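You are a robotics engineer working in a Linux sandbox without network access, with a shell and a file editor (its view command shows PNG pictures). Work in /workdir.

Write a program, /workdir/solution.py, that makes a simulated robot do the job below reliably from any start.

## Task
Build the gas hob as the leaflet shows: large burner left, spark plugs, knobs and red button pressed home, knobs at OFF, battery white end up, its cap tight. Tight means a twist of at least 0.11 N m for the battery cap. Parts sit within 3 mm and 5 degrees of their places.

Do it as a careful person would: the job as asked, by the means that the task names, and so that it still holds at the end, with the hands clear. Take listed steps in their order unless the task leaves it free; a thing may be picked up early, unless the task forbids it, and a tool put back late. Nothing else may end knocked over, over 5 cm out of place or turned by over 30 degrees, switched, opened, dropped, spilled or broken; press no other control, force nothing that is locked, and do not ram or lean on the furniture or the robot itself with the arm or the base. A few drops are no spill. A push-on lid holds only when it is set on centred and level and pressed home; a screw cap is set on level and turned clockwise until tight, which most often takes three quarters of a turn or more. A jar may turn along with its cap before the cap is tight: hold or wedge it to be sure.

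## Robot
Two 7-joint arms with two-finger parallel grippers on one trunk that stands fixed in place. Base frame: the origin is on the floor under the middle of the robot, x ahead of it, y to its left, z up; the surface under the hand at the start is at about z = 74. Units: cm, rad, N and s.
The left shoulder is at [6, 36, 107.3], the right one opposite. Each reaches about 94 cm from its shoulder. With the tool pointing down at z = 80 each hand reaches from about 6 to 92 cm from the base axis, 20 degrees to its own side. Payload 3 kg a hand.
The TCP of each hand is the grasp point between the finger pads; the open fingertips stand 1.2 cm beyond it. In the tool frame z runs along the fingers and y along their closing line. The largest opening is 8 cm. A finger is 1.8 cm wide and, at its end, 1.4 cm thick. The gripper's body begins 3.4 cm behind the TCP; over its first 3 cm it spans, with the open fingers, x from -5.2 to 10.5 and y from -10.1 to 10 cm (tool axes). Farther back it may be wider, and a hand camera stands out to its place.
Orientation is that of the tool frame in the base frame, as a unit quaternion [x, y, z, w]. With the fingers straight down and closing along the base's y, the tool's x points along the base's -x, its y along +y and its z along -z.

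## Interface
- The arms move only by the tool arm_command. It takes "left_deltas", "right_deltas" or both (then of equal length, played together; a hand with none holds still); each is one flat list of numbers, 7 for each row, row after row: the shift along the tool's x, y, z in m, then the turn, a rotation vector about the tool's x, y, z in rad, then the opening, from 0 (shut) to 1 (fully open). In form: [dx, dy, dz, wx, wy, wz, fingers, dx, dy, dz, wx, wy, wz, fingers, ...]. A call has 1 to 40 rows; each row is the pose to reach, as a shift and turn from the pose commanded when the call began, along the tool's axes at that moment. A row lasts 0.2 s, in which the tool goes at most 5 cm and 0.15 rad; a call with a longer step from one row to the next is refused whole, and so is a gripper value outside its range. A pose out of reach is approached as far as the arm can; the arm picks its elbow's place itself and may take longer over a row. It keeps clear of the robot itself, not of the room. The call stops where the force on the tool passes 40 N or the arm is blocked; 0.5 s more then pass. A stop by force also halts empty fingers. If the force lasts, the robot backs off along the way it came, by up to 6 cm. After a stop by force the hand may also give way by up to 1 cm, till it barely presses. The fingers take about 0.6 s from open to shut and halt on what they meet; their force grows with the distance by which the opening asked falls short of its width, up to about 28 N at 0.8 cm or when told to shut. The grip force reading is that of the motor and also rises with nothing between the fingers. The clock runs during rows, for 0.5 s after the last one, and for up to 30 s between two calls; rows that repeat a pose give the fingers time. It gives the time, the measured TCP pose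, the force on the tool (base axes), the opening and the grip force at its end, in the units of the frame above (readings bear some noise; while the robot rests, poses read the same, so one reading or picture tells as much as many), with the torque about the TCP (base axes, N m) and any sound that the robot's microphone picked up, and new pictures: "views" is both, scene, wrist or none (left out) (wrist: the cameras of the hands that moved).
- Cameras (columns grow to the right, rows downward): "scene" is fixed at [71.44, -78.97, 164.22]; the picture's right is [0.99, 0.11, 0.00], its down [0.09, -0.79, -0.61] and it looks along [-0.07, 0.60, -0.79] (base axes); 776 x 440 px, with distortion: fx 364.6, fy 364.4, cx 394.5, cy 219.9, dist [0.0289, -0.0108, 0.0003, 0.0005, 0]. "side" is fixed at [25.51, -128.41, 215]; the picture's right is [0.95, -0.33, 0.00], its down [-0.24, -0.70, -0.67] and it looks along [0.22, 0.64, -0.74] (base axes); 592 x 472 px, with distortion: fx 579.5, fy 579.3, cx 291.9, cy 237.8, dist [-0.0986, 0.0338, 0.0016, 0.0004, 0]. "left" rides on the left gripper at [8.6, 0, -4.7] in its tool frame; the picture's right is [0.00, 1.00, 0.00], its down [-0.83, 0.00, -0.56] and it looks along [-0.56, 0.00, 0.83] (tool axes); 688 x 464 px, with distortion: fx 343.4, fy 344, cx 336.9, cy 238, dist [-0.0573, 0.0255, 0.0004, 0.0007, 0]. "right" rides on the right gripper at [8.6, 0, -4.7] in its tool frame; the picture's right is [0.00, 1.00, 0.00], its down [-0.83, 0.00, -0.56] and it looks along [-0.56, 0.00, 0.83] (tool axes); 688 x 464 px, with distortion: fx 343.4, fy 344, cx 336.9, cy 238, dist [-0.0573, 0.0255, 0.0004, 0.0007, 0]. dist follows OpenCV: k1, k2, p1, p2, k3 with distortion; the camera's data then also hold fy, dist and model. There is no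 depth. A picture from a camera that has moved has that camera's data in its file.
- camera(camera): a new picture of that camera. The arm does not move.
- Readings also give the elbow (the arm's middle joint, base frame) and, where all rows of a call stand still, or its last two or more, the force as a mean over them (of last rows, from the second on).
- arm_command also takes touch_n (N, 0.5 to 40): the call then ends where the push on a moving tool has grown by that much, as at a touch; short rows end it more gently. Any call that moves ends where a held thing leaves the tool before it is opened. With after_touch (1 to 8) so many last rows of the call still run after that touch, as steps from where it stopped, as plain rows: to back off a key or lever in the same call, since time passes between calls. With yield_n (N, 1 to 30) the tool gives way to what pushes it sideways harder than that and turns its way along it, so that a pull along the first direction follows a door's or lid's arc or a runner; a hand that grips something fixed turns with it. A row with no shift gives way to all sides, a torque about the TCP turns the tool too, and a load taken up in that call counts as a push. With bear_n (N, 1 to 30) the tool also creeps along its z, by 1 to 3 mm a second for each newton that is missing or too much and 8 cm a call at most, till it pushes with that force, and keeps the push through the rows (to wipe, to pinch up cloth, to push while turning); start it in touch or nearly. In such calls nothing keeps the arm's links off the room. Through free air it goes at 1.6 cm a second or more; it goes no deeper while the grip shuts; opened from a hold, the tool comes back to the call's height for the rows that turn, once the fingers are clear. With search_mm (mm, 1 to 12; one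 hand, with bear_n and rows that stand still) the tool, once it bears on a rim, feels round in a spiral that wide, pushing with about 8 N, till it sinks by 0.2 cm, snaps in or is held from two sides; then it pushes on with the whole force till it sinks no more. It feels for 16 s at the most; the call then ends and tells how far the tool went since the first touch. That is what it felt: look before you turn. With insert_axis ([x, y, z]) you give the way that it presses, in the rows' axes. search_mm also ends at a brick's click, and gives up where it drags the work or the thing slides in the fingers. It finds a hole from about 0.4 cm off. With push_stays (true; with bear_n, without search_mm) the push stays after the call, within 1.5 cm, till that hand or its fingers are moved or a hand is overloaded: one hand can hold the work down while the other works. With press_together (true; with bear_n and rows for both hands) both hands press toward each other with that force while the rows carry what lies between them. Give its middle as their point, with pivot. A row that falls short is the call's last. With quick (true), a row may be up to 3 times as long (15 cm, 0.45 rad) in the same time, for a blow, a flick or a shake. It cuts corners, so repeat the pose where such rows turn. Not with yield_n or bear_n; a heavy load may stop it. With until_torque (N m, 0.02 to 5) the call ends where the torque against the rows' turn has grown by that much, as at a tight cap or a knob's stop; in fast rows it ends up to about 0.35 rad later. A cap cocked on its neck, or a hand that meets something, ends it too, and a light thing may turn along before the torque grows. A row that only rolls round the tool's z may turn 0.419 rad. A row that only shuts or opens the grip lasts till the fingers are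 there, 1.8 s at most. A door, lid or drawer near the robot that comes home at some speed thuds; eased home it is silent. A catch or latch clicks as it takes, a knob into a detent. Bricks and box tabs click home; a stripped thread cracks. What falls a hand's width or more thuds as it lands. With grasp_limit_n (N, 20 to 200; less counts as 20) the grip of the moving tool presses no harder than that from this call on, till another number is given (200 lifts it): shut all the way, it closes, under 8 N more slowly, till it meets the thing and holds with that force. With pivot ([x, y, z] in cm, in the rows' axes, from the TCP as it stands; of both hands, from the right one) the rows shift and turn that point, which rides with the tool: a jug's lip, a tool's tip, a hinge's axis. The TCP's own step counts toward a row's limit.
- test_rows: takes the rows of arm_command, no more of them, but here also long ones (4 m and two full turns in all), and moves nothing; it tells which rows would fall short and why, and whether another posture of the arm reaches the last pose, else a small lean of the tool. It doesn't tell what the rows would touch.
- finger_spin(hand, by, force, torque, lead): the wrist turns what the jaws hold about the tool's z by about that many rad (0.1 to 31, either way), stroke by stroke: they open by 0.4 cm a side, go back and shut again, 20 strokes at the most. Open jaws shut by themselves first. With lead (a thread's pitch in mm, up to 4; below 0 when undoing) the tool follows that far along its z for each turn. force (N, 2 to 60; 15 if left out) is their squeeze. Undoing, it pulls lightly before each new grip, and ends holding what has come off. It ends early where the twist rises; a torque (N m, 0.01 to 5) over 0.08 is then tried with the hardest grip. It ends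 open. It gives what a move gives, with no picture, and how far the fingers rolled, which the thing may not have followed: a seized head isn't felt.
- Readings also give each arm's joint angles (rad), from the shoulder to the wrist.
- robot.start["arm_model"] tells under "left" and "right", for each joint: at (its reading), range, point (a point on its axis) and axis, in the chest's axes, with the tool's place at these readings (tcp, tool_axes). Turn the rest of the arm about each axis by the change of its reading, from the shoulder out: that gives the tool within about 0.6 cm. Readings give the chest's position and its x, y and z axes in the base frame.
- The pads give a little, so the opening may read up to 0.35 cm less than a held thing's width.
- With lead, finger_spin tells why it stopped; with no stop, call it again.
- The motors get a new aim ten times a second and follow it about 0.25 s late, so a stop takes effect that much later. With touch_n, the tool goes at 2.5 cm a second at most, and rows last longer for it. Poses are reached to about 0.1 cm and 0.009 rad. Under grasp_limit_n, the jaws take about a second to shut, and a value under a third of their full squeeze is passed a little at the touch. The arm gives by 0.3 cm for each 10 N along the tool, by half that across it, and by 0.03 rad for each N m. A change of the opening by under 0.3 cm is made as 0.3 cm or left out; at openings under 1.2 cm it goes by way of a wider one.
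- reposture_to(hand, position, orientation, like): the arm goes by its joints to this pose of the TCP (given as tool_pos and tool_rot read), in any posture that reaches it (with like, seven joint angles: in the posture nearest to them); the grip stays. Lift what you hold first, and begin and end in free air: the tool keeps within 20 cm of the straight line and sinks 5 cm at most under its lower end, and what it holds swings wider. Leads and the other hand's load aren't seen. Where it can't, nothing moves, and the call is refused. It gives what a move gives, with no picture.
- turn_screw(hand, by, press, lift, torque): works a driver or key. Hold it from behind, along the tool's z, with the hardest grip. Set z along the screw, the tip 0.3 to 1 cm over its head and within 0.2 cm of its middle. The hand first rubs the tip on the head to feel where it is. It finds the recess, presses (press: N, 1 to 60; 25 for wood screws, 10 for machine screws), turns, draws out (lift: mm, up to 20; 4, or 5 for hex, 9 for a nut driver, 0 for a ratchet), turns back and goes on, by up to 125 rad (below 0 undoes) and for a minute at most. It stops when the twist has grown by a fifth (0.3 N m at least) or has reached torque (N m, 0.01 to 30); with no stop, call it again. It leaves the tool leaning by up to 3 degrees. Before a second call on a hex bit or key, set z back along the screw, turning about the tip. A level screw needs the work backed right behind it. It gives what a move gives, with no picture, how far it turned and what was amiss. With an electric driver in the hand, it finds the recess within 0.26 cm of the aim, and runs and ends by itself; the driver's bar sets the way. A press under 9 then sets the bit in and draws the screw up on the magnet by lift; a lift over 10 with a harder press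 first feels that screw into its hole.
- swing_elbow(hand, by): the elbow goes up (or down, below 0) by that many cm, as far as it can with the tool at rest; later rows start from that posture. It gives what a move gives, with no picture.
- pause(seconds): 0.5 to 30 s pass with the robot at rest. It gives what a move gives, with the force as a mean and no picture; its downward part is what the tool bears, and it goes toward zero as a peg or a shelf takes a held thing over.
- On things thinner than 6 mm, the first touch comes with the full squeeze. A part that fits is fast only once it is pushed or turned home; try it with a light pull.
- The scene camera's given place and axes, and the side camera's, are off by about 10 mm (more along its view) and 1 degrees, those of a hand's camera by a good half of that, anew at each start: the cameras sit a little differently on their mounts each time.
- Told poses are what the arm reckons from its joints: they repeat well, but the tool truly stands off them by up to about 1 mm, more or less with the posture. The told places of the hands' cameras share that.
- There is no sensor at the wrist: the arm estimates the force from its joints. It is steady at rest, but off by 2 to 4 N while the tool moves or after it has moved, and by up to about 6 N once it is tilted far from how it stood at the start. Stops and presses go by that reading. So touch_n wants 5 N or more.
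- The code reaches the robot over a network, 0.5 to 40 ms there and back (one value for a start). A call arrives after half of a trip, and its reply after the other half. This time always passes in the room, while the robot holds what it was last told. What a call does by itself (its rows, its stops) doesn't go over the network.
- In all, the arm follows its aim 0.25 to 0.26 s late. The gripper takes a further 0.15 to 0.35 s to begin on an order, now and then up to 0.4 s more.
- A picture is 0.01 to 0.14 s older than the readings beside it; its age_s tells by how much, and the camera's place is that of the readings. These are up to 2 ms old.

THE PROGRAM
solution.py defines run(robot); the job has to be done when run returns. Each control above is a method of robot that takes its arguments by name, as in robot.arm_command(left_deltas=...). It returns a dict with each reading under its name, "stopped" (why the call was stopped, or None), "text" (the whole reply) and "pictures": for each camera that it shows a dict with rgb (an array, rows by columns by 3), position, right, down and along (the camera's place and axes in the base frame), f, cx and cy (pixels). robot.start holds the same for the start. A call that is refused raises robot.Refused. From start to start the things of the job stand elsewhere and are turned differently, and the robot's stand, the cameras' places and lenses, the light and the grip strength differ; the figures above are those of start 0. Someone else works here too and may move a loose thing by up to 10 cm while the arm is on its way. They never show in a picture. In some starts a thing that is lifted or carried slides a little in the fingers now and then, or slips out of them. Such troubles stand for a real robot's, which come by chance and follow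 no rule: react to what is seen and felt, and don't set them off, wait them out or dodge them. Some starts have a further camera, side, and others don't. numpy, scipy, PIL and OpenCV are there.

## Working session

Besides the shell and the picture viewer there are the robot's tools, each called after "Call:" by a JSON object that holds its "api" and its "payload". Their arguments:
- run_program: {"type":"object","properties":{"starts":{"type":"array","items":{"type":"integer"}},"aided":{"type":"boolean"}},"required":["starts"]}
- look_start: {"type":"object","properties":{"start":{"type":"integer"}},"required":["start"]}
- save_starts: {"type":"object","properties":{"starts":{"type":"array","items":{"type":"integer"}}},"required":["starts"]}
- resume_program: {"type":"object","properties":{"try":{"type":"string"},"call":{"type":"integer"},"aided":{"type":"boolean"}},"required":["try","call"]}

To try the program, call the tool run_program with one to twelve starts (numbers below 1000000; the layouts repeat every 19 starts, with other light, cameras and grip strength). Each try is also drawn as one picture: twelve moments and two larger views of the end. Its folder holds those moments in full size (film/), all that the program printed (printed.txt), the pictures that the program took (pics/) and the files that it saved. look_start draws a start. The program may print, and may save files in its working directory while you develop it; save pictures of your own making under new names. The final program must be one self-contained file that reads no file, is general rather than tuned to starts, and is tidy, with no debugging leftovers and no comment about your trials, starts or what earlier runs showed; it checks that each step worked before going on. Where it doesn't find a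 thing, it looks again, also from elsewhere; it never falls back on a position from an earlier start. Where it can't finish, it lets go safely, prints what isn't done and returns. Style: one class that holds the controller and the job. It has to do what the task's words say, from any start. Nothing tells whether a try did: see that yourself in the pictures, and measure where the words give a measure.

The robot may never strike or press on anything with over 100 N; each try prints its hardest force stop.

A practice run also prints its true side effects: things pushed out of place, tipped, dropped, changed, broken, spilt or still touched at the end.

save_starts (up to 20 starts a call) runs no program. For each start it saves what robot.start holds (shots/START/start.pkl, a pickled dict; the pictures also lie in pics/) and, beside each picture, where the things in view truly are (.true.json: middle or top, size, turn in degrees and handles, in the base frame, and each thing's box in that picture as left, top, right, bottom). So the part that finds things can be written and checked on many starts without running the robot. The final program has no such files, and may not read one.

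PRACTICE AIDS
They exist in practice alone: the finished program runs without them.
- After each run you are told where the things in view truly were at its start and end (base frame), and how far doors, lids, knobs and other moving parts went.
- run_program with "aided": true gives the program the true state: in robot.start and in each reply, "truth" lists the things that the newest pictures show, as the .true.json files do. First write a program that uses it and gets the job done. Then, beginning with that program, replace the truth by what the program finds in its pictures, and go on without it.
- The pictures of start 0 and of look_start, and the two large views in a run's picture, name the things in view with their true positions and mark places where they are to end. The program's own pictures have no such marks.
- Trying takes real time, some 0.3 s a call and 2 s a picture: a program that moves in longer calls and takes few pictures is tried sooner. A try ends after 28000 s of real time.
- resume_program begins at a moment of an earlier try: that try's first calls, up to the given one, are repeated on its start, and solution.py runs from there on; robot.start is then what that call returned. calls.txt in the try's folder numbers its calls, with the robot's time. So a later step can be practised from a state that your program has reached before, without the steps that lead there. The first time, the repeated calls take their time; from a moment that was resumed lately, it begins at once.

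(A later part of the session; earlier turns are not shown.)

```bash
cd /workdir; cat src/d_survey.py src/e_plan.py
```

```text
# ---------------------------------------------------------------- finding things on the table

TINTS = {"table": 0, "pale": 1, "dark": 2, "warm": 3, "red": 4, "green": 5}
CELL = 0.25
ORIGIN, CELLS = np.array([10.0, -100.0]), (440, 800)


def table_shade(view, points, hob, default):
    """The table's colour in this picture, from the greener half of the given points on it."""
    points = points[unscreened(view, points, [(HOB_BODY, hob)])] if len(points) else points
    if len(points) < 40:
        return default
    values = shades(sample(view.rgb, project(view, points)))
    return np.median(values[values[:, 0] >= np.percentile(values[:, 0], 40)], axis=0)


def tints_of(view, table):
    redness, blueness, light = np.moveaxis(shades(view.rgb) - table, -1, 0) * np.reshape([-1, -1, 1], (3, 1, 1))
    green = grown(cv2.erode((redness < -0.13).astype(np.uint8), np.ones((2, 2))), 2) > 0
    rules = [("green", green), ("table", (redness < 0.07) & (light > -1.25)), ("red", redness > 0.65),
             ("warm", (redness > 0.2) & (blueness < -0.17)), ("dark", light < -0.52)]
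    return np.select([rule for _, rule in rules], [TINTS[name] for name, _ in rules], TINTS["pale"]).astype(np.uint8)


def grown(mask, cells):
    size = 2 * int(round(cells)) + 1
    return cv2.dilate(mask, cv2.getStructuringElement(cv2.MORPH_ELLIPSE, (size, size)))


def cell_points(z):
    x, y = (ORIGIN[k] + (np.arange(CELLS[k]) + 0.5) * CELL for k in (0, 1))
    return np.stack(np.broadcast_arrays(x[:, None], y, z), axis=-1)


def cell_of(points):
    index = np.clip((np.asarray(points)[..., :2] - ORIGIN) / CELL, 0, np.subtract(CELLS, 1)).astype(int)
    return index[..., 0], index[..., 1]


def bare_cells(view, z):
    """The cells of the table's plane in which this picture shows bare table."""
    points = cell_points(z)
    bare = cv2.erode(((view.tints == TINTS["table"]) * view.clear).astype(np.float32), np.ones((3, 3)))
    ahead = moved(inverse(view.pose), points)
    return (sample(bare, project(view, points)) > 0.9) & (np.hypot(*ahead.T[:2]).T < 1.3 * ahead[..., 2])


def in_sight(view, shape, pose, others):
    """The share of a thing's outline that nothing hides."""
    marks, seen = outline(shape, moved(inverse(pose), view.pose[:3, 3]))
    return unscreened(view, moved(pose, marks[seen, :3]), others).mean()


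def likeness(view, name, pose, others):
    """How well a thing of that name at that pose explains the picture, from 0 to 1."""
    sort = KINDS[name]
    tints = view.tints[(silhouette(view, sort.shape, pose) > 0) & (view.clear > 0)]
    if len(tints) < 12:
        return 0.0
    solid = np.clip(((tints != TINTS["table"]).mean() - 0.4) / 0.35, 0, 1)
    coloured = min((tints == TINTS[sort.tint]).mean() / (0.3 if name == "battery" else 0.55), 1)
    return agreement(view, sort.shape, pose, others)[0] * solid * (0.55 + 0.45 * coloured)


def mark_forward(view, name, pose):
    """Turn a knob's pose so that its x runs toward the white mark."""
    if name != "knob":
        return pose
    along = np.array([(x, y, 2.4) for x in (0.6, 0.9, 1.2) for y in (-0.1, 0, 0.1)])
    ahead, behind = (sample(view.rgb, project(view, moved(pose, along * [k, 1, 1]))).mean() for k in (1, -1))
    return pose if ahead > behind else pose @ turn(z=np.pi)


def shows_turn(name, pose):
    """Whether a turn about the vertical changes how the thing looks."""
    return bool(KINDS[name].period) or abs(pose[2, 2]) < 0.99


def slide_fit(view, name, pose, others):
    """Refine the place and heading of a thing that rests on something level."""
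    def posed(x):
        return shift(x[0], x[1]) @ spun(pose, x[2])

    x = solve(lambda x: [(view, view.pose, KINDS[name].shape, posed(x), others)], np.zeros(3),
              (0.4, 0.4, 0.15 if shows_turn(name, pose) else 1e-4), (5, 3, 2, 1.5, 1.2))
    return mark_forward(view, name, posed(x))


def search(view, name, centre, radius, others, rest=np.eye(4)):
    """The likeliest (likeness, pose) of a thing that rests about centre in the given attitude."""
    sort = KINDS[name]
    period = 2 * np.pi if abs(rest[2, 2]) < 0.99 else sort.period or 0.1
    yaws = np.arange(0, period, {"pan support": 3, "block": 4, "drip bowl": 5}.get(name, 10) * DEG)
    trials = [(sort.shape, flat(*centre, yaw) @ rest) for yaw in yaws]
    found = scan(view, np.add(centre, [0, 0, 0.5]), radius, trials, 1.0, 2 if len(yaws) == 1 else 1)
    poses = [slide_fit(view, name, pose, others) for _, pose in sorted(found, key=lambda entry: -entry[0])[:2]]
    return best_of([(likeness(view, name, pose, others), pose) for pose in poses])


def things_in(view, mask, z, others, names):
    """Explain the patches of the mask by things that rest at height z: a list of (likeness, name, pose)."""
    mask, found = mask.astype(np.uint8), []
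    for _ in range(30):
        count, labels, stats, _ = cv2.connectedComponentsWithStats(cv2.morphologyEx(mask, cv2.MORPH_OPEN, np.ones((3, 3))))
        if count < 2 or stats[1:, 4].max() < 60:
            break
        patch = labels == 1 + stats[1:, 4].argmax()
        pixels = np.argwhere(patch)[:, ::-1]
        points = at_height(view, pixels, z + 0.7)
        scale = view.lens[0, 0] / np.linalg.norm(points.mean(axis=0) - view.pose[:3, 3])
        tints, guesses = view.tints[patch], [(0.0, None, None)]
        for name in names:
            sort = KINDS[name]
            mine = tints == TINTS[sort.tint]
            if mine.mean() < 0.04 or len(pixels) < 0.5 * (sort.radius * scale) ** 2:
                continue
            centre, extent = cv2.minEnclosingCircle(points[:, :2].astype(np.float32))
            if 0.7 * sort.radius < extent < 22:
                radius = max(extent - sort.radius, 0) + 0.6 * sort.height + 0.5
                for rest in sort.rests:
                    score, pose = search(view, name, np.r_[centre, z], radius, others, rest)
                    cover = silhouette(view, sort.shape, pose) > 0
                    if (cover & patch).sum() > 0.5 * cover.sum():
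                        score *= min(in_sight(view, sort.shape, pose, others) + 0.1, 1) * min(0.75 + scale / 40, 1)
                        guesses.append((score + 0.15 * (cover & patch).sum() / len(pixels), name, pose))
        score, name, pose = best_of(guesses)
        if score > 0.6:
            found.append((score, name, pose))
            mask &= 1 - grown(silhouette(view, KINDS[name].shape, pose), 0.3 * scale)
        else:
            mask[patch] = 0
    return found


def distinct(sightings):
    """The best of the sightings that neither overlap nor outnumber their kind."""
    kept = []
    for score, name, pose in sorted(sightings, key=lambda entry: -entry[0]):
        clash = any(apart(pose, other) < 0.7 * (KINDS[name].radius + KINDS[its].radius) for _, its, other in kept)
        if not clash and sum(its == name for _, its, _ in kept) < KINDS[name].count:
            kept.append((score, name, pose))
    return kept


# ---------------------------------------------------------------- reach and room

def skin(shape, spacing=0.16):
    """Points all over a shape's surface."""
    points = []
    for at, profile in shape.lathes:
        for a, b in zip(profile, np.roll(profile, -1, axis=0)):
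            for r, z in np.linspace(a, b, int(np.linalg.norm(b - a) / spacing) + 2):
                angles = np.linspace(0, 2 * np.pi, int(2 * np.pi * r / spacing) + 2)
                points.append(np.c_[at[0] + r * np.cos(angles), at[1] + r * np.sin(angles), z + 0 * angles])
    for into, (low, high) in shape.boxes:
        ticks = [np.linspace(a, b, int((b - a) / spacing) + 2) for a, b in zip(low, high)]
        for axis in range(3):
            faces = np.meshgrid(*[t[[0, -1]] if k == axis else t for k, t in enumerate(ticks)])
            points.append(moved(inverse(into), np.stack(faces, axis=-1).reshape(-1, 3)))
    return np.vstack(points)


def block_skin(blocks, spacing):
    return skin(union(*[box(low, high, bare=True) for low, high in blocks]), spacing)


SKINS = {name: skin(sort.shape) for name, sort in KINDS.items()}
HOB_SKIN = skin(WHOLE_HOB)
BODY_SKIN = np.vstack([block_skin(BODY_BLOCKS[:4], 0.55), block_skin(BODY_BLOCKS[4:], 1.2)])


def finger_skin(*openings):
    return block_skin([block for opening in openings for block in finger_blocks(opening)], 0.45)


def headroom(heights, pose, points):
    """The least height of the points above the height map."""
    points = moved(pose, points)
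    return float((points[:, 2] - heights[cell_of(points)]).min())


def stance(hand, pose):
    """Position, yaw, tilt and roll of the tool, the yaw counted within the wrist's range."""
    yaw, pitch, roll = Rotation.from_matrix((pose @ DOWN)[:3, :3]).as_euler("ZYX")
    middle = bearing(hand, pose) - HANDS[hand] * 45 * DEG
    return np.r_[pose[:3, 3], middle + wrap(yaw - middle), -pitch, roll]


def other_hand(hand):
    return "left" if hand == "right" else "right"


def rest_pose(hand):
    return shift(35, 41 * HANDS[hand], 113) @ aim()


def shoulder(hand):
    return np.array([6.0, 36.0 * HANDS[hand], 107.3])


def bearing(hand, pose):
    x, y, _ = moved(pose, [0, 0, -20.7]) - shoulder(hand)
    return np.arctan2(y, x)


def strain(hand, pose):
    """The cost of holding the tool at a pose; infinite where the arm cannot."""
    way = bearing(hand, pose)
    outward = np.array([np.cos(way), np.sin(way), 0])
    wrist = moved(pose, [0, 0, -20.7]) - 8.8 * unit(outward - (outward @ pose[:3, 2]) * pose[:3, 2])
    stretch = np.linalg.norm(wrist - shoulder(hand))
    rolled = stance(hand, pose)[3] - way
    if not 26 < stretch < 70 or abs(rolled + HANDS[hand] * 45 * DEG) > 150 * DEG:
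        return np.inf
    return 0.25 * rolled ** 2 + 0.1 * max(stretch - 64, 30 - stretch, 0) + 0.003 * stretch


def route(hand, poses, pace):
    """Tool poses along the straight stretches through the given ones, at most pace apart."""
    stances = [stance(hand, pose) for pose in poses]
    steps = []
    for a, b in zip(stances[:-1], stances[1:]):
        count = int(max(np.linalg.norm(b[:3] - a[:3]) / pace, (abs(b[3] - a[3]) + np.hypot(*(b - a)[4:])) / 0.14)) + 1
        steps += [shift(*s[:3]) @ aim(*s[3:]) for s in np.linspace(a, b, count + 1)[1:]]
    return steps


def looking(point, distance, yaw, tilt):
    """The tool pose from which its camera sees the point in the middle of the picture."""
    camera = aim(yaw, tilt) @ MOUNT
    return shift(*(np.asarray(point) - distance * camera[:3, 2] - camera[:3, 3])) @ aim(yaw, tilt)


# ---------------------------------------------------------------- ways to hold the parts

def grips(tip, width, yaws=(0,), x=0.0, play=1.1, cost=0.0, tilts=(0, 10, -10, 20, -20, 30, -30, -40)):
    """Holds with the fingertips at the height tip of the part; a play below 0 spreads the fingers inside it."""
    found = []
    for yaw in yaws:
        for tilt in np.multiply(tilts, DEG):
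            pose = shift(x, 0, tip + 0.5 * np.cos(tilt) + 0.9 * abs(np.sin(tilt))) @ aim(yaw * DEG, tilt) @ shift(z=-0.7)
            found.append(Record(pose=pose, width=width, ready=width + play, grip=0.0 if play > 0 else FULL_OPENING,
                                cost=cost + 2 * abs(tilt) + 6 * tilt ** 2))
    return found


def slant_grip(radius, height, width):
    """A hold halfway between end-on and side-on, which serves a rod both lying and standing."""
    pose = shift(0.08 - radius, 0, height) @ aim(np.pi, 45 * DEG) @ shift(0.9, 0, -FINGERTIP)
    return [Record(pose=pose, width=width, ready=width + 1.6, grip=0.0, cost=4.0)]


AROUND = range(0, 360, 15)
HOLDS = {
    "spark plug": grips(2.0, 0.7, play=1.3) + slant_grip(0.37, 2.3, 0.7),
    "drip bowl": grips(0.32, 7.1, AROUND, play=-1.6, tilts=(0, 8, -8, 16, -16)),
    "large burner base": grips(0.7, 5.3),
    "small burner base": grips(0.7, 4.15),
    "large flame ring": grips(0.15, 5.5),
    "small flame ring": grips(0.15, 4.3),
    "large burner cap": grips(0.13, 5.75),
    "small burner cap": grips(0.13, 4.55),
    "pan support": grips(4.35, 0.6, (0, 180), x=2.95, play=1.2),
    "bezel": grips(0.12, 4.05),
    "knob": grips(1.0, 1.3, (0, 180), play=1.2) + grips(0.15, 3.4, AROUND, cost=1.5, tilts=(0, 10, -10)),
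    "battery": grips(3.9, 1.4, play=1.4) + slant_grip(0.72, 3.8, 1.4),
    "battery cap": grips(0.8, 2.95, tilts=(0, 10, -10)),
    "red button": grips(0.15, 2.05),
}


def step(name, x, y, z, above, way="set"):
    """A part, its seat in the hob's frame, how far above the seat it is free of the hob, and how it goes on."""
    return Record(name=name, seat=shift(x, y, z), above=above, way=way)


SIZES = (("large", BURNER), ("small", -BURNER))
STEPS = [*[step("spark plug", SOCKET, y, 0.1, 0.8, "press") for _, y in SIZES],
         *[step("drip bowl", 0, y, 0, 3.5) for _, y in SIZES],
         *[step(f"{size} burner base", 0, y, 0.2, 1.7) for size, y in SIZES],
         *[step(f"{size} flame ring", 0, y, 2.1, 0.6) for size, y in SIZES],
         *[step(f"{size} burner cap", 0, y, 2.7, 0.6) for size, y in SIZES],
         *[step("pan support", 0, y, 0, 1.5) for _, y in SIZES],
         *[step("bezel", SPINDLE, y, 0, 2.2) for _, y in SIZES],
         *[step("knob", SPINDLE, y, 0.9, 1.4, "press") for _, y in SIZES],
         step("battery", SPINDLE, 0, -3.8, 4.4, "drop"),
         step("battery cap", SPINDLE, 0, 0, 1.3, "screw"),
         step("red button", SPINDLE, 0, 1.82, 0.7, "press")]
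LEFT_TO_GO = {"set": 0, "press": 0, "drop": 0.9, "screw": 0.44}


def variants(name, pose):
    """The poses in which a thing looks the same as in this one."""
    return [pose @ turn(z=yaw) for yaw in np.arange(0, 2 * np.pi - 0.01, KINDS[name].period or 15 * DEG)]


def variant_near(name, pose, other):
    return min(variants(name, pose), key=lambda variant: angle_between(variant, other))
```

```bash
cd /workdir; sed -n 1,350p src/f_job.py
```

```text
# ---------------------------------------------------------------- the job

class HobBuilder:
    def __init__(self, robot):
        self.robot, self.reading = robot, robot.start
        self.openings = dict.fromkeys(HANDS, FULL_OPENING)
        self.mounts = dict.fromkeys(HANDS, np.eye(4))
        self.shades = {}
        self.hob = None
        self.things = []
        self.held = None
        self.leads = {}
        self.tried = []
        self.snapped = False
        self.bare = np.zeros(CELLS, bool)
        self.blocked = np.zeros(CELLS, np.uint8)
        self.beyond = np.zeros(CELLS, np.uint8)

    # ------------------------------------------------------------ moving

    def tool(self, hand):
        pose = shift(*self.reading[f"{hand}_tool_pos"])
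        pose[:3, :3] = Rotation.from_quat(self.reading[f"{hand}_tool_rot"]).as_matrix()
        return pose

    def call(self, control, **arguments):
        """Use one of the robot's controls and notice what happened meanwhile. True if it ran to its end."""
        try:
            self.reading = getattr(self.robot, control)(**arguments)
        except self.robot.Refused as refusal:
            raise Setback(f"a move was refused: {refusal}") from None
        held, text = self.held, self.reading["text"]
        self.snapped |= "snap" in text
        if held and ("left the tool" in text or abs(self.reading[f"{held.hand}_opening"] - held.opening) > 0.4):
            self.held, self.leads[held.name] = None, (self.tool(held.hand) @ held.pose)[:3, 3]
            raise Setback(f"the {held.name} slipped out of the fingers")
        return not self.reading["stopped"]

    def command(self, hand, poses, **options):
        """One call through the given tool poses; None keeps the pose."""
        back, rows = inverse(self.tool(hand)), []
        for pose in poses:
            change = np.eye(4) if pose is None else back @ pose
            rows += [*change[:3, 3] / 100, *rotvec(change), self.openings[hand] / FULL_OPENING]
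        return self.call("arm_command", **{f"{hand}_deltas": [float(value) for value in rows]}, **options)

    def move(self, hand, *poses, pace=4.5, **options):
        steps = route(hand, [self.tool(hand), *poses], pace)
        while len(steps) > 30:
            if not self.command(hand, steps[:30], **{k: v for k, v in options.items() if k != "views"}):
                return False
            steps = route(hand, [self.tool(hand), steps[30]], pace) + steps[31:]
        return self.command(hand, steps + steps[-1:] * ("views" in options), **options)

    def settle(self, hand, pose):
        """Make up for what the arm falls short of a pose."""
        for _ in range(2):
            error = (self.tool(hand) - pose)[:3, 3]
            if np.hypot(*error[:2]) > 0.06 or abs(error[2]) > 0.08:
                self.command(hand, [shift(*0.3 * error) @ pose])

    def bear(self, hand, *forces, **options):
        """Push straight down with each force in turn, making up for the arm's outward give; ends at a snap."""
        start = self.tool(hand)
        outward = unit((start[:3, 3] - shoulder(hand)) * [1, 1, 0])
        for force in forces:
            here, more = self.tool(hand), force - max(self.reading[f"{hand}_ft_force"][2], 0)
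            goal = shift(*(start - here)[:3, 3] * [1, 1, 0] - 0.012 * more * outward) @ here
            down = [float(value) for value in -here[2, :3]]
            self.command(hand, [None if options else goal] * 5, bear_n=force, insert_axis=down, **options)
            self.note("bear", force, (self.tool(hand) - start)[:3, 3].round(2), self.reading[f"{hand}_ft_force"])
            if self.snapped:
                break

    def ease(self, hand):
        """Take the push off the tool."""
        push = self.reading[f"{hand}_ft_force"][2]
        if push > 4:
            self.command(hand, [shift(z=0.03 * (push - 2)) @ self.tool(hand)])

    def set_opening(self, hand, opening):
        self.openings[hand] = float(np.clip(opening, 0, FULL_OPENING))
        self.command(hand, [None] * 2)

    def height_map(self, margin, without=(), hollow=None):
        """The top of everything known, widened by margin; hollow is a (pose, radius) to leave out."""
        heights = (TABLE + self.blocked).astype(np.float32)
        skins = [moved(thing.pose, SKINS[thing.name]) for thing in self.others(*without)]
        points = np.vstack(skins + [moved(self.hob, HOB_SKIN)])
        if hollow:
            points = points[np.linalg.norm(points[:, :2] - hollow[0][:2, 3], axis=1) > hollow[1]]
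        np.maximum.at(heights, cell_of(points), points[:, 2].astype(np.float32))
        return grown(heights, margin / CELL)

    def travel(self, hand, goal, **options):
        """Take one hand to the goal while the other keeps out of the way."""
        self.park(other_hand(hand))
        if not self.held:
            self.raise_elbow(hand)
        self.cross(hand, goal, **options)

    def park(self, hand):
        if np.linalg.norm((self.tool(hand) - rest_pose(hand))[:3, 3]) > 3:
            self.cross(hand, rest_pose(hand))
        self.raise_elbow(hand)

    def raise_elbow(self, hand):
        """Keep the elbow from sagging sideways, where it could meet the room or the trunk."""
        way, (x, y, _) = bearing(hand, self.tool(hand)), self.reading[f"{hand}_elbow"] - shoulder(hand)
        if abs(y * np.cos(way) - x * np.sin(way)) > 6:
            self.call("swing_elbow", hand=hand, by=15)
            self.note("elbow", hand, y * np.cos(way) - x * np.sin(way), self.reading[f"{hand}_elbow"])

    def cross(self, hand, goal, **options):
        """Go up, across and down to the goal, clear of everything known."""
        start, heights = self.tool(hand), self.height_map(1.5)
        points = [BODY_SKIN, finger_skin(self.reading[f"{hand}_opening"], self.openings[hand])]
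        if self.held and self.held.hand == hand:
            points.append(moved(self.held.pose, SKINS[self.held.name][::5]))
        points, ways = np.vstack(points), []
        for back in (0, 8, 16):
            middle = (stance(hand, start) + stance(hand, goal)) / 2 - [back, 0, 0, 0, 0, 0]
            corners = [start, shift(*middle[:3]) @ aim(*middle[3:]), goal]
            safe = max(pose[2, 3] - headroom(heights, pose, points) for pose in route(hand, corners, 1.5)) + 1.5
            ways.append((-safe - back / 4, [shift(z=max(safe - pose[2, 3], 0)) @ pose for pose in corners]))
        if not self.move(hand, *best_of(ways)[1], goal, pace=3.5 if self.held else 4.5, **options):
            raise Setback(f"the {hand} arm was stopped on its way: {self.reading['stopped']}")

    # ------------------------------------------------------------ seeing

    def view(self, hand):
        """The hand camera's picture of the last reply."""
        view = make_view(self.reading["pictures"][hand])
        view.hand, view.tool, view.opening = hand, view.told @ inverse(MOUNT), self.reading[f"{hand}_opening"]
        view.pose = view.told @ self.mounts[hand]
        view.screens = [(finger_screen(view.opening + k), view.tool) for k in ([0] if hand in self.shades else [-2, 2])]
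        view.clear = clear_pixels(view)
        if hand in self.shades:
            known = cell_points(TABLE)[::6, ::6][self.bare[::6, ::6]]
            known = known[np.linalg.norm(known - view.pose[:3, 3], axis=1) < 45]
            view.tints = tints_of(view, table_shade(view, known, self.hob, self.shades[hand]))
        return view

    def look(self, hand, pose):
        self.travel(hand, pose, views="wrist")
        return self.view(hand)

    def look_at(self, hand, point, distance, yaw, tilt):
        """Look at a point or, where the arm cannot, at the nearest one that it can."""
        heights, points = self.height_map(2), np.vstack([BODY_SKIN, finger_skin(FULL_OPENING)])
        self.openings[hand] = FULL_OPENING
        for dx, dy in sorted(itertools.product(range(-30, 31, 3), repeat=2), key=lambda d: np.hypot(*d)):
            pose = looking(np.add(point, [dx, dy, 0]), distance, yaw, tilt)
            if strain(hand, pose) < np.inf and headroom(heights, pose, points) > 1:
                return self.look(hand, pose)
        raise Setback("there is no place to look from")

    def others(self, *things):
        return [other for other in self.things if not any(other is thing for thing in things)]

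    def loose(self, name):
        return [thing for thing in self.things if thing.name == name and not thing.fitted]

    def missing(self, name):
        return KINDS[name].count - sum(thing.name == name for thing in self.things)

    def screens(self, *without):
        """What may stand in the way of a view, as (shape, pose) pairs."""
        return [(WHOLE_HOB, self.hob)] + [(KINDS[thing.name].shape, thing.pose) for thing in self.others(*without)]

    def locate_hob(self):
        """Find the hob from high above."""
        for hand, x in (("right", 54), ("left", 48), ("right", 62)):
            raised = {side: shift(z=max(112 - self.tool(side)[2, 3], 0)) @ self.tool(side) for side in HANDS}
            self.move(other_hand(hand), raised[other_hand(hand)], rest_pose(other_hand(hand)))
            self.move(hand, raised[hand], shift(x, 5 * HANDS[hand], 114) @ aim(0, -10 * DEG), views="wrist")
            guess = flat(x + 14, 0, TABLE + PLATE)
            score, pose = find_hob(self.view(hand), guess, 24, np.arange(-24, 25, 2) * DEG, (-2, 0, 2))
            if score > 0.55:
                self.hob = flat(*pose[:2, 3], TABLE + PLATE, heading(pose))
                return
        raise Setback("the hob was not found")

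    def calibrate(self, hand):
        """Learn how the hand's camera sits on its mount from views of the hob."""
        side, views = HANDS[hand], []
        for x, y, distance, yaw, tilt in ((-3, 4, 28, 0, -10), (-3, 5, 24, -60, -10), (-6, 4, 19, 0, 20),
                                          (-6, 5, 19, 30, -30), (-6, 5, 19, 85, 15), (-4, 4, 24, 150, -10)):
            views.append(self.look_at(hand, moved(self.hob, [x, side * y, 0]), distance, -side * yaw * DEG, tilt * DEG))
        self.mounts[hand], self.hob = calibration(views, self.hob)
        around = moved(self.hob, [(x, y, -PLATE) for x in range(-24, 16) for y in range(-40, 41)])
        self.shades[hand] = table_shade(views[0], around, self.hob, np.zeros(3))

    def survey_views(self, hand, yaw=0.0):
        side, (x, y) = HANDS[hand], self.hob[:2, 3]
        return [self.look_at(hand, (x + dx, y + side * dy, TABLE), 36, -side * yaw, -20 * DEG)
                for dx, dy in ((-22, 10), (-16, 38), (6, 42))]

    def map_table(self, views):
        """Learn where the table is bare, where it ends and where something tall stands."""
        for view in views:
            self.bare |= bare_cells(view, TABLE)
        self.beyond = cv2.morphologyEx((~self.bare).astype(np.uint8), cv2.MORPH_OPEN, np.ones((53, 53)))
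        near = np.abs(moved(inverse(self.hob), cell_points(TABLE))[..., :2] + [1.5, 0]) < [18, 23]
        self.beyond[near.all(axis=-1)] = 0
        aside = np.abs(cell_points(TABLE)[..., 1] - self.hob[1, 3]) > 60
        self.blocked = (self.beyond * np.where(aside, 70, 28)).astype(np.uint8)
        self.blocked[:np.nonzero(self.bare.sum(axis=1) > 100)[0].min() + 8] = 0

    def get_bearings(self):
        """Find the hob, calibrate both hand cameras and list what lies on the table."""
        self.shades, self.mounts, views = {}, dict.fromkeys(HANDS, np.eye(4)), []
        self.locate_hob()
        for hand in ("right", "left"):
            self.calibrate(hand)
            views += self.survey_views(hand)
        self.map_table(views)
        found = []
        for view in views:
            sure = [(name, pose) for score, name, pose in distinct(found) if score > 0.87]
            found += self.sightings(view, sure, [name for name in KINDS if name != "spark plug"])
        self.things = [Record(name=name, pose=pose, fitted=False) for _, name, pose in distinct(found)]
        self.things += [Record(name="spark plug", pose=block.pose @ hole, fitted=False)
                        for block in self.loose("block") for hole in BLOCK_HOLES]

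    def sightings(self, view, known, names):
        """Things on the table that the picture shows beside the known (name, pose) pairs."""
        pixels = np.stack(np.meshgrid(*map(np.arange, view.clear.shape[::-1])), axis=-1)
        on_table = grown(self.beyond, 2)[cell_of(at_height(view, pixels, TABLE))].reshape(view.clear.shape) == 0
        explained = silhouette(view, WHOLE_HOB, self.hob)
        for name, pose in known:
            explained |= silhouette(view, KINDS[name].shape, pose)
        mask = on_table & (view.tints != TINTS["table"]) & (view.clear > 0) & (grown(explained, 4) == 0)
        return things_in(view, mask, TABLE, [(HOB_BODY, self.hob)], names)

    def forget(self, thing):
        self.things, self.leads[thing.name] = self.others(thing), thing.pose[:3, 3]

    def take_stock(self, view):
        """Bring the list of loose things in line with a picture from above."""
        seen = []
        for thing in [thing for thing in self.things if not thing.fitted]:
            others = self.screens(thing)
            near = np.linalg.norm((thing.pose - view.pose)[:3, 3]) < 48
            if near and in_sight(view, KINDS[thing.name].shape, thing.pose, others) > 0.7:
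                pose = slide_fit(view, thing.name, thing.pose, others)
                score = likeness(view, thing.name, pose, others)
                self.note("stock", thing.name, score)
                if score > 0.45:
                    thing.pose = pose
                    seen.append(thing)
                else:
                    self.forget(thing)
        known = [(thing.name, thing.pose) for thing in self.things]
        for score, name, pose in distinct(self.sightings(view, known, KINDS)):
            self.note("sighted", name, score, pose[:3, 3].round(1), lean(pose))
            moved_twins = [thing for thing in self.others(*seen)
                           if thing.name == name and not thing.fitted and apart(thing.pose, pose) < 13]
            if moved_twins and not self.missing(name):
                self.forget(moved_twins[0])
            if self.missing(name):
                self.things.append(Record(name=name, pose=pose, fitted=False))
                self.show(view, name, pose, ())
        for pose in [block.pose @ hole for block in self.loose("block") for hole in BLOCK_HOLES]:
            taken = any(apart(plug.pose, pose) < 1 for plug in self.loose("spark plug"))
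            if self.missing("spark plug") and not taken and likeness(view, "spark plug", pose, self.screens()) > 0.55:
                self.things.append(Record(name="spark plug", pose=pose, fitted=False))

    def look_round(self, point, yaw=0.0):
        hand = "left" if point[1] > 0 else "right"
        view = self.look_at(hand, (*point[:2], TABLE), 32, -HANDS[hand] * yaw, -20 * DEG)
        self.take_stock(view)
        return view

    def find(self, name):
        """Look for a missing thing where it was last known, then all over the table."""
        wanted = self.missing(name)
        if name in self.leads:
            for yaw in (0, 70 * DEG):
                self.look_round(self.leads[name], yaw)
                if self.missing(name) < wanted:
                    return
        for yaw in (0, 60 * DEG):
            for hand in HANDS:
                for view in self.survey_views(hand, yaw):
                    self.take_stock(view)
                if self.missing(name) < wanted:
                    return
        raise Setback(f"the {name} was not found")

    def close_look(self, view, thing):
        """Measure a loose thing in a picture from near by; False if it is not there."""
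        others, shape = self.screens(thing), KINDS[thing.name].shape
        blocks = [block for block in self.loose("block") if thing.name == "spark plug" and lean(thing.pose) < 0.1
                  and min(apart(thing.pose, block.pose @ hole) for hole in BLOCK_HOLES) < 0.6]
        if blocks:
            plugs = [(plug, inverse(blocks[0].pose) @ plug.pose) for plug in self.loose("spark plug")
                     if apart(plug.pose, blocks[0].pose) < 4.2]
            if not self.close_look(view, blocks[0]):
                return False
            for plug, hole in plugs:
                plug.pose = blocks[0].pose @ hole
            others = self.screens(thing)
            pose = fit_pose([view], shape, thing.pose, (0.05, 0.05, 0, 0, 0, 0), others, (3, 2, 1.5))
        elif thing.pose[2, 3] > TABLE + 3:
            pose = fit_pose([view], shape, thing.pose, (0.2, 0.2, 0.05, 0.03, 0.03, 0.05), others, (8, 5, 3, 2, 1.5, 1.2))
        else:
            yaws = np.arange(-9, 10, 3) * DEG if shows_turn(thing.name, thing.pose) else [0]
            trials = [(shape, spun(thing.pose, yaw)) for yaw in yaws]
            pose = best_of(scan(view, thing.pose[:3, 3] + [0, 0, 0.5], 1.0, trials, 1.0))[1]
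            pose = slide_fit(view, thing.name, pose, others)
        score = agreement(view, shape, pose, others, 1.5)[0]
        self.note("close look", score, (pose - thing.pose)[:3, 3].round(2), angle_between(pose, thing.pose) / DEG)
        self.show(view, thing.name, pose, others)
        if score > 0.5:
            thing.pose = pose
        return score > 0.5

    def track_held(self, view):
        """Measure how the part lies in the fingers."""
        held, shape = self.held, KINDS[self.held.name].shape

        def fitted(start, spread, reaches):
            x = solve(lambda x: [(view, view.pose, shape, view.tool @ twist(x) @ start, ())], np.zeros(6), spread, reaches)
            return agreement(view, shape, view.tool @ twist(x) @ start, tolerance=1.5)[0], twist(x) @ start

        score, pose = fitted(held.pose, (0.1, 0.03, 0.03, 0.01, 0.05, 0.03), (8, 5, 3, 2, 1.5, 1.2))
        first = score
        if score < 0.8:
            found = []
            for z in np.arange(-0.3, 1.0, 0.15):
                poses = [view.tool @ shift(z=z + 0.7) @ turn(y=pitch * DEG) @ shift(z=-0.7) @ held.pose
                         for pitch in range(-24, 25, 6)]
                found += scan(view, poses[4][:3, 3], 0.6, [(shape, pose) for pose in poses])
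            for _, start in sorted(found, key=lambda entry: -entry[0])[:5]:
                start = inverse(view.tool) @ start
                start[1, 3] = held.pose[1, 3]
                rival = fitted(start, (0.1, 0.03, 0.1, 0.01, 0.1, 0.05), (4, 3, 2, 1.5, 1.2))
                if rival[0] > max(score, first + 0.06):
                    score, pose = rival
        self.note("held", first, score, (pose - held.pose)[:3, 3].round(2), (rotvec(pose @ inverse(held.pose)) / DEG).round(1))
        self.show(view, held.name, view.tool @ pose, ())
        if score < 0.45:
            raise Setback(f"the {held.name} does not lie in the fingers as it should")
        held.pose = pose

    def track_hob(self, view):
        """The hob's pose as this picture shows it."""
        others = self.screens()[1:]
        if self.held:
```

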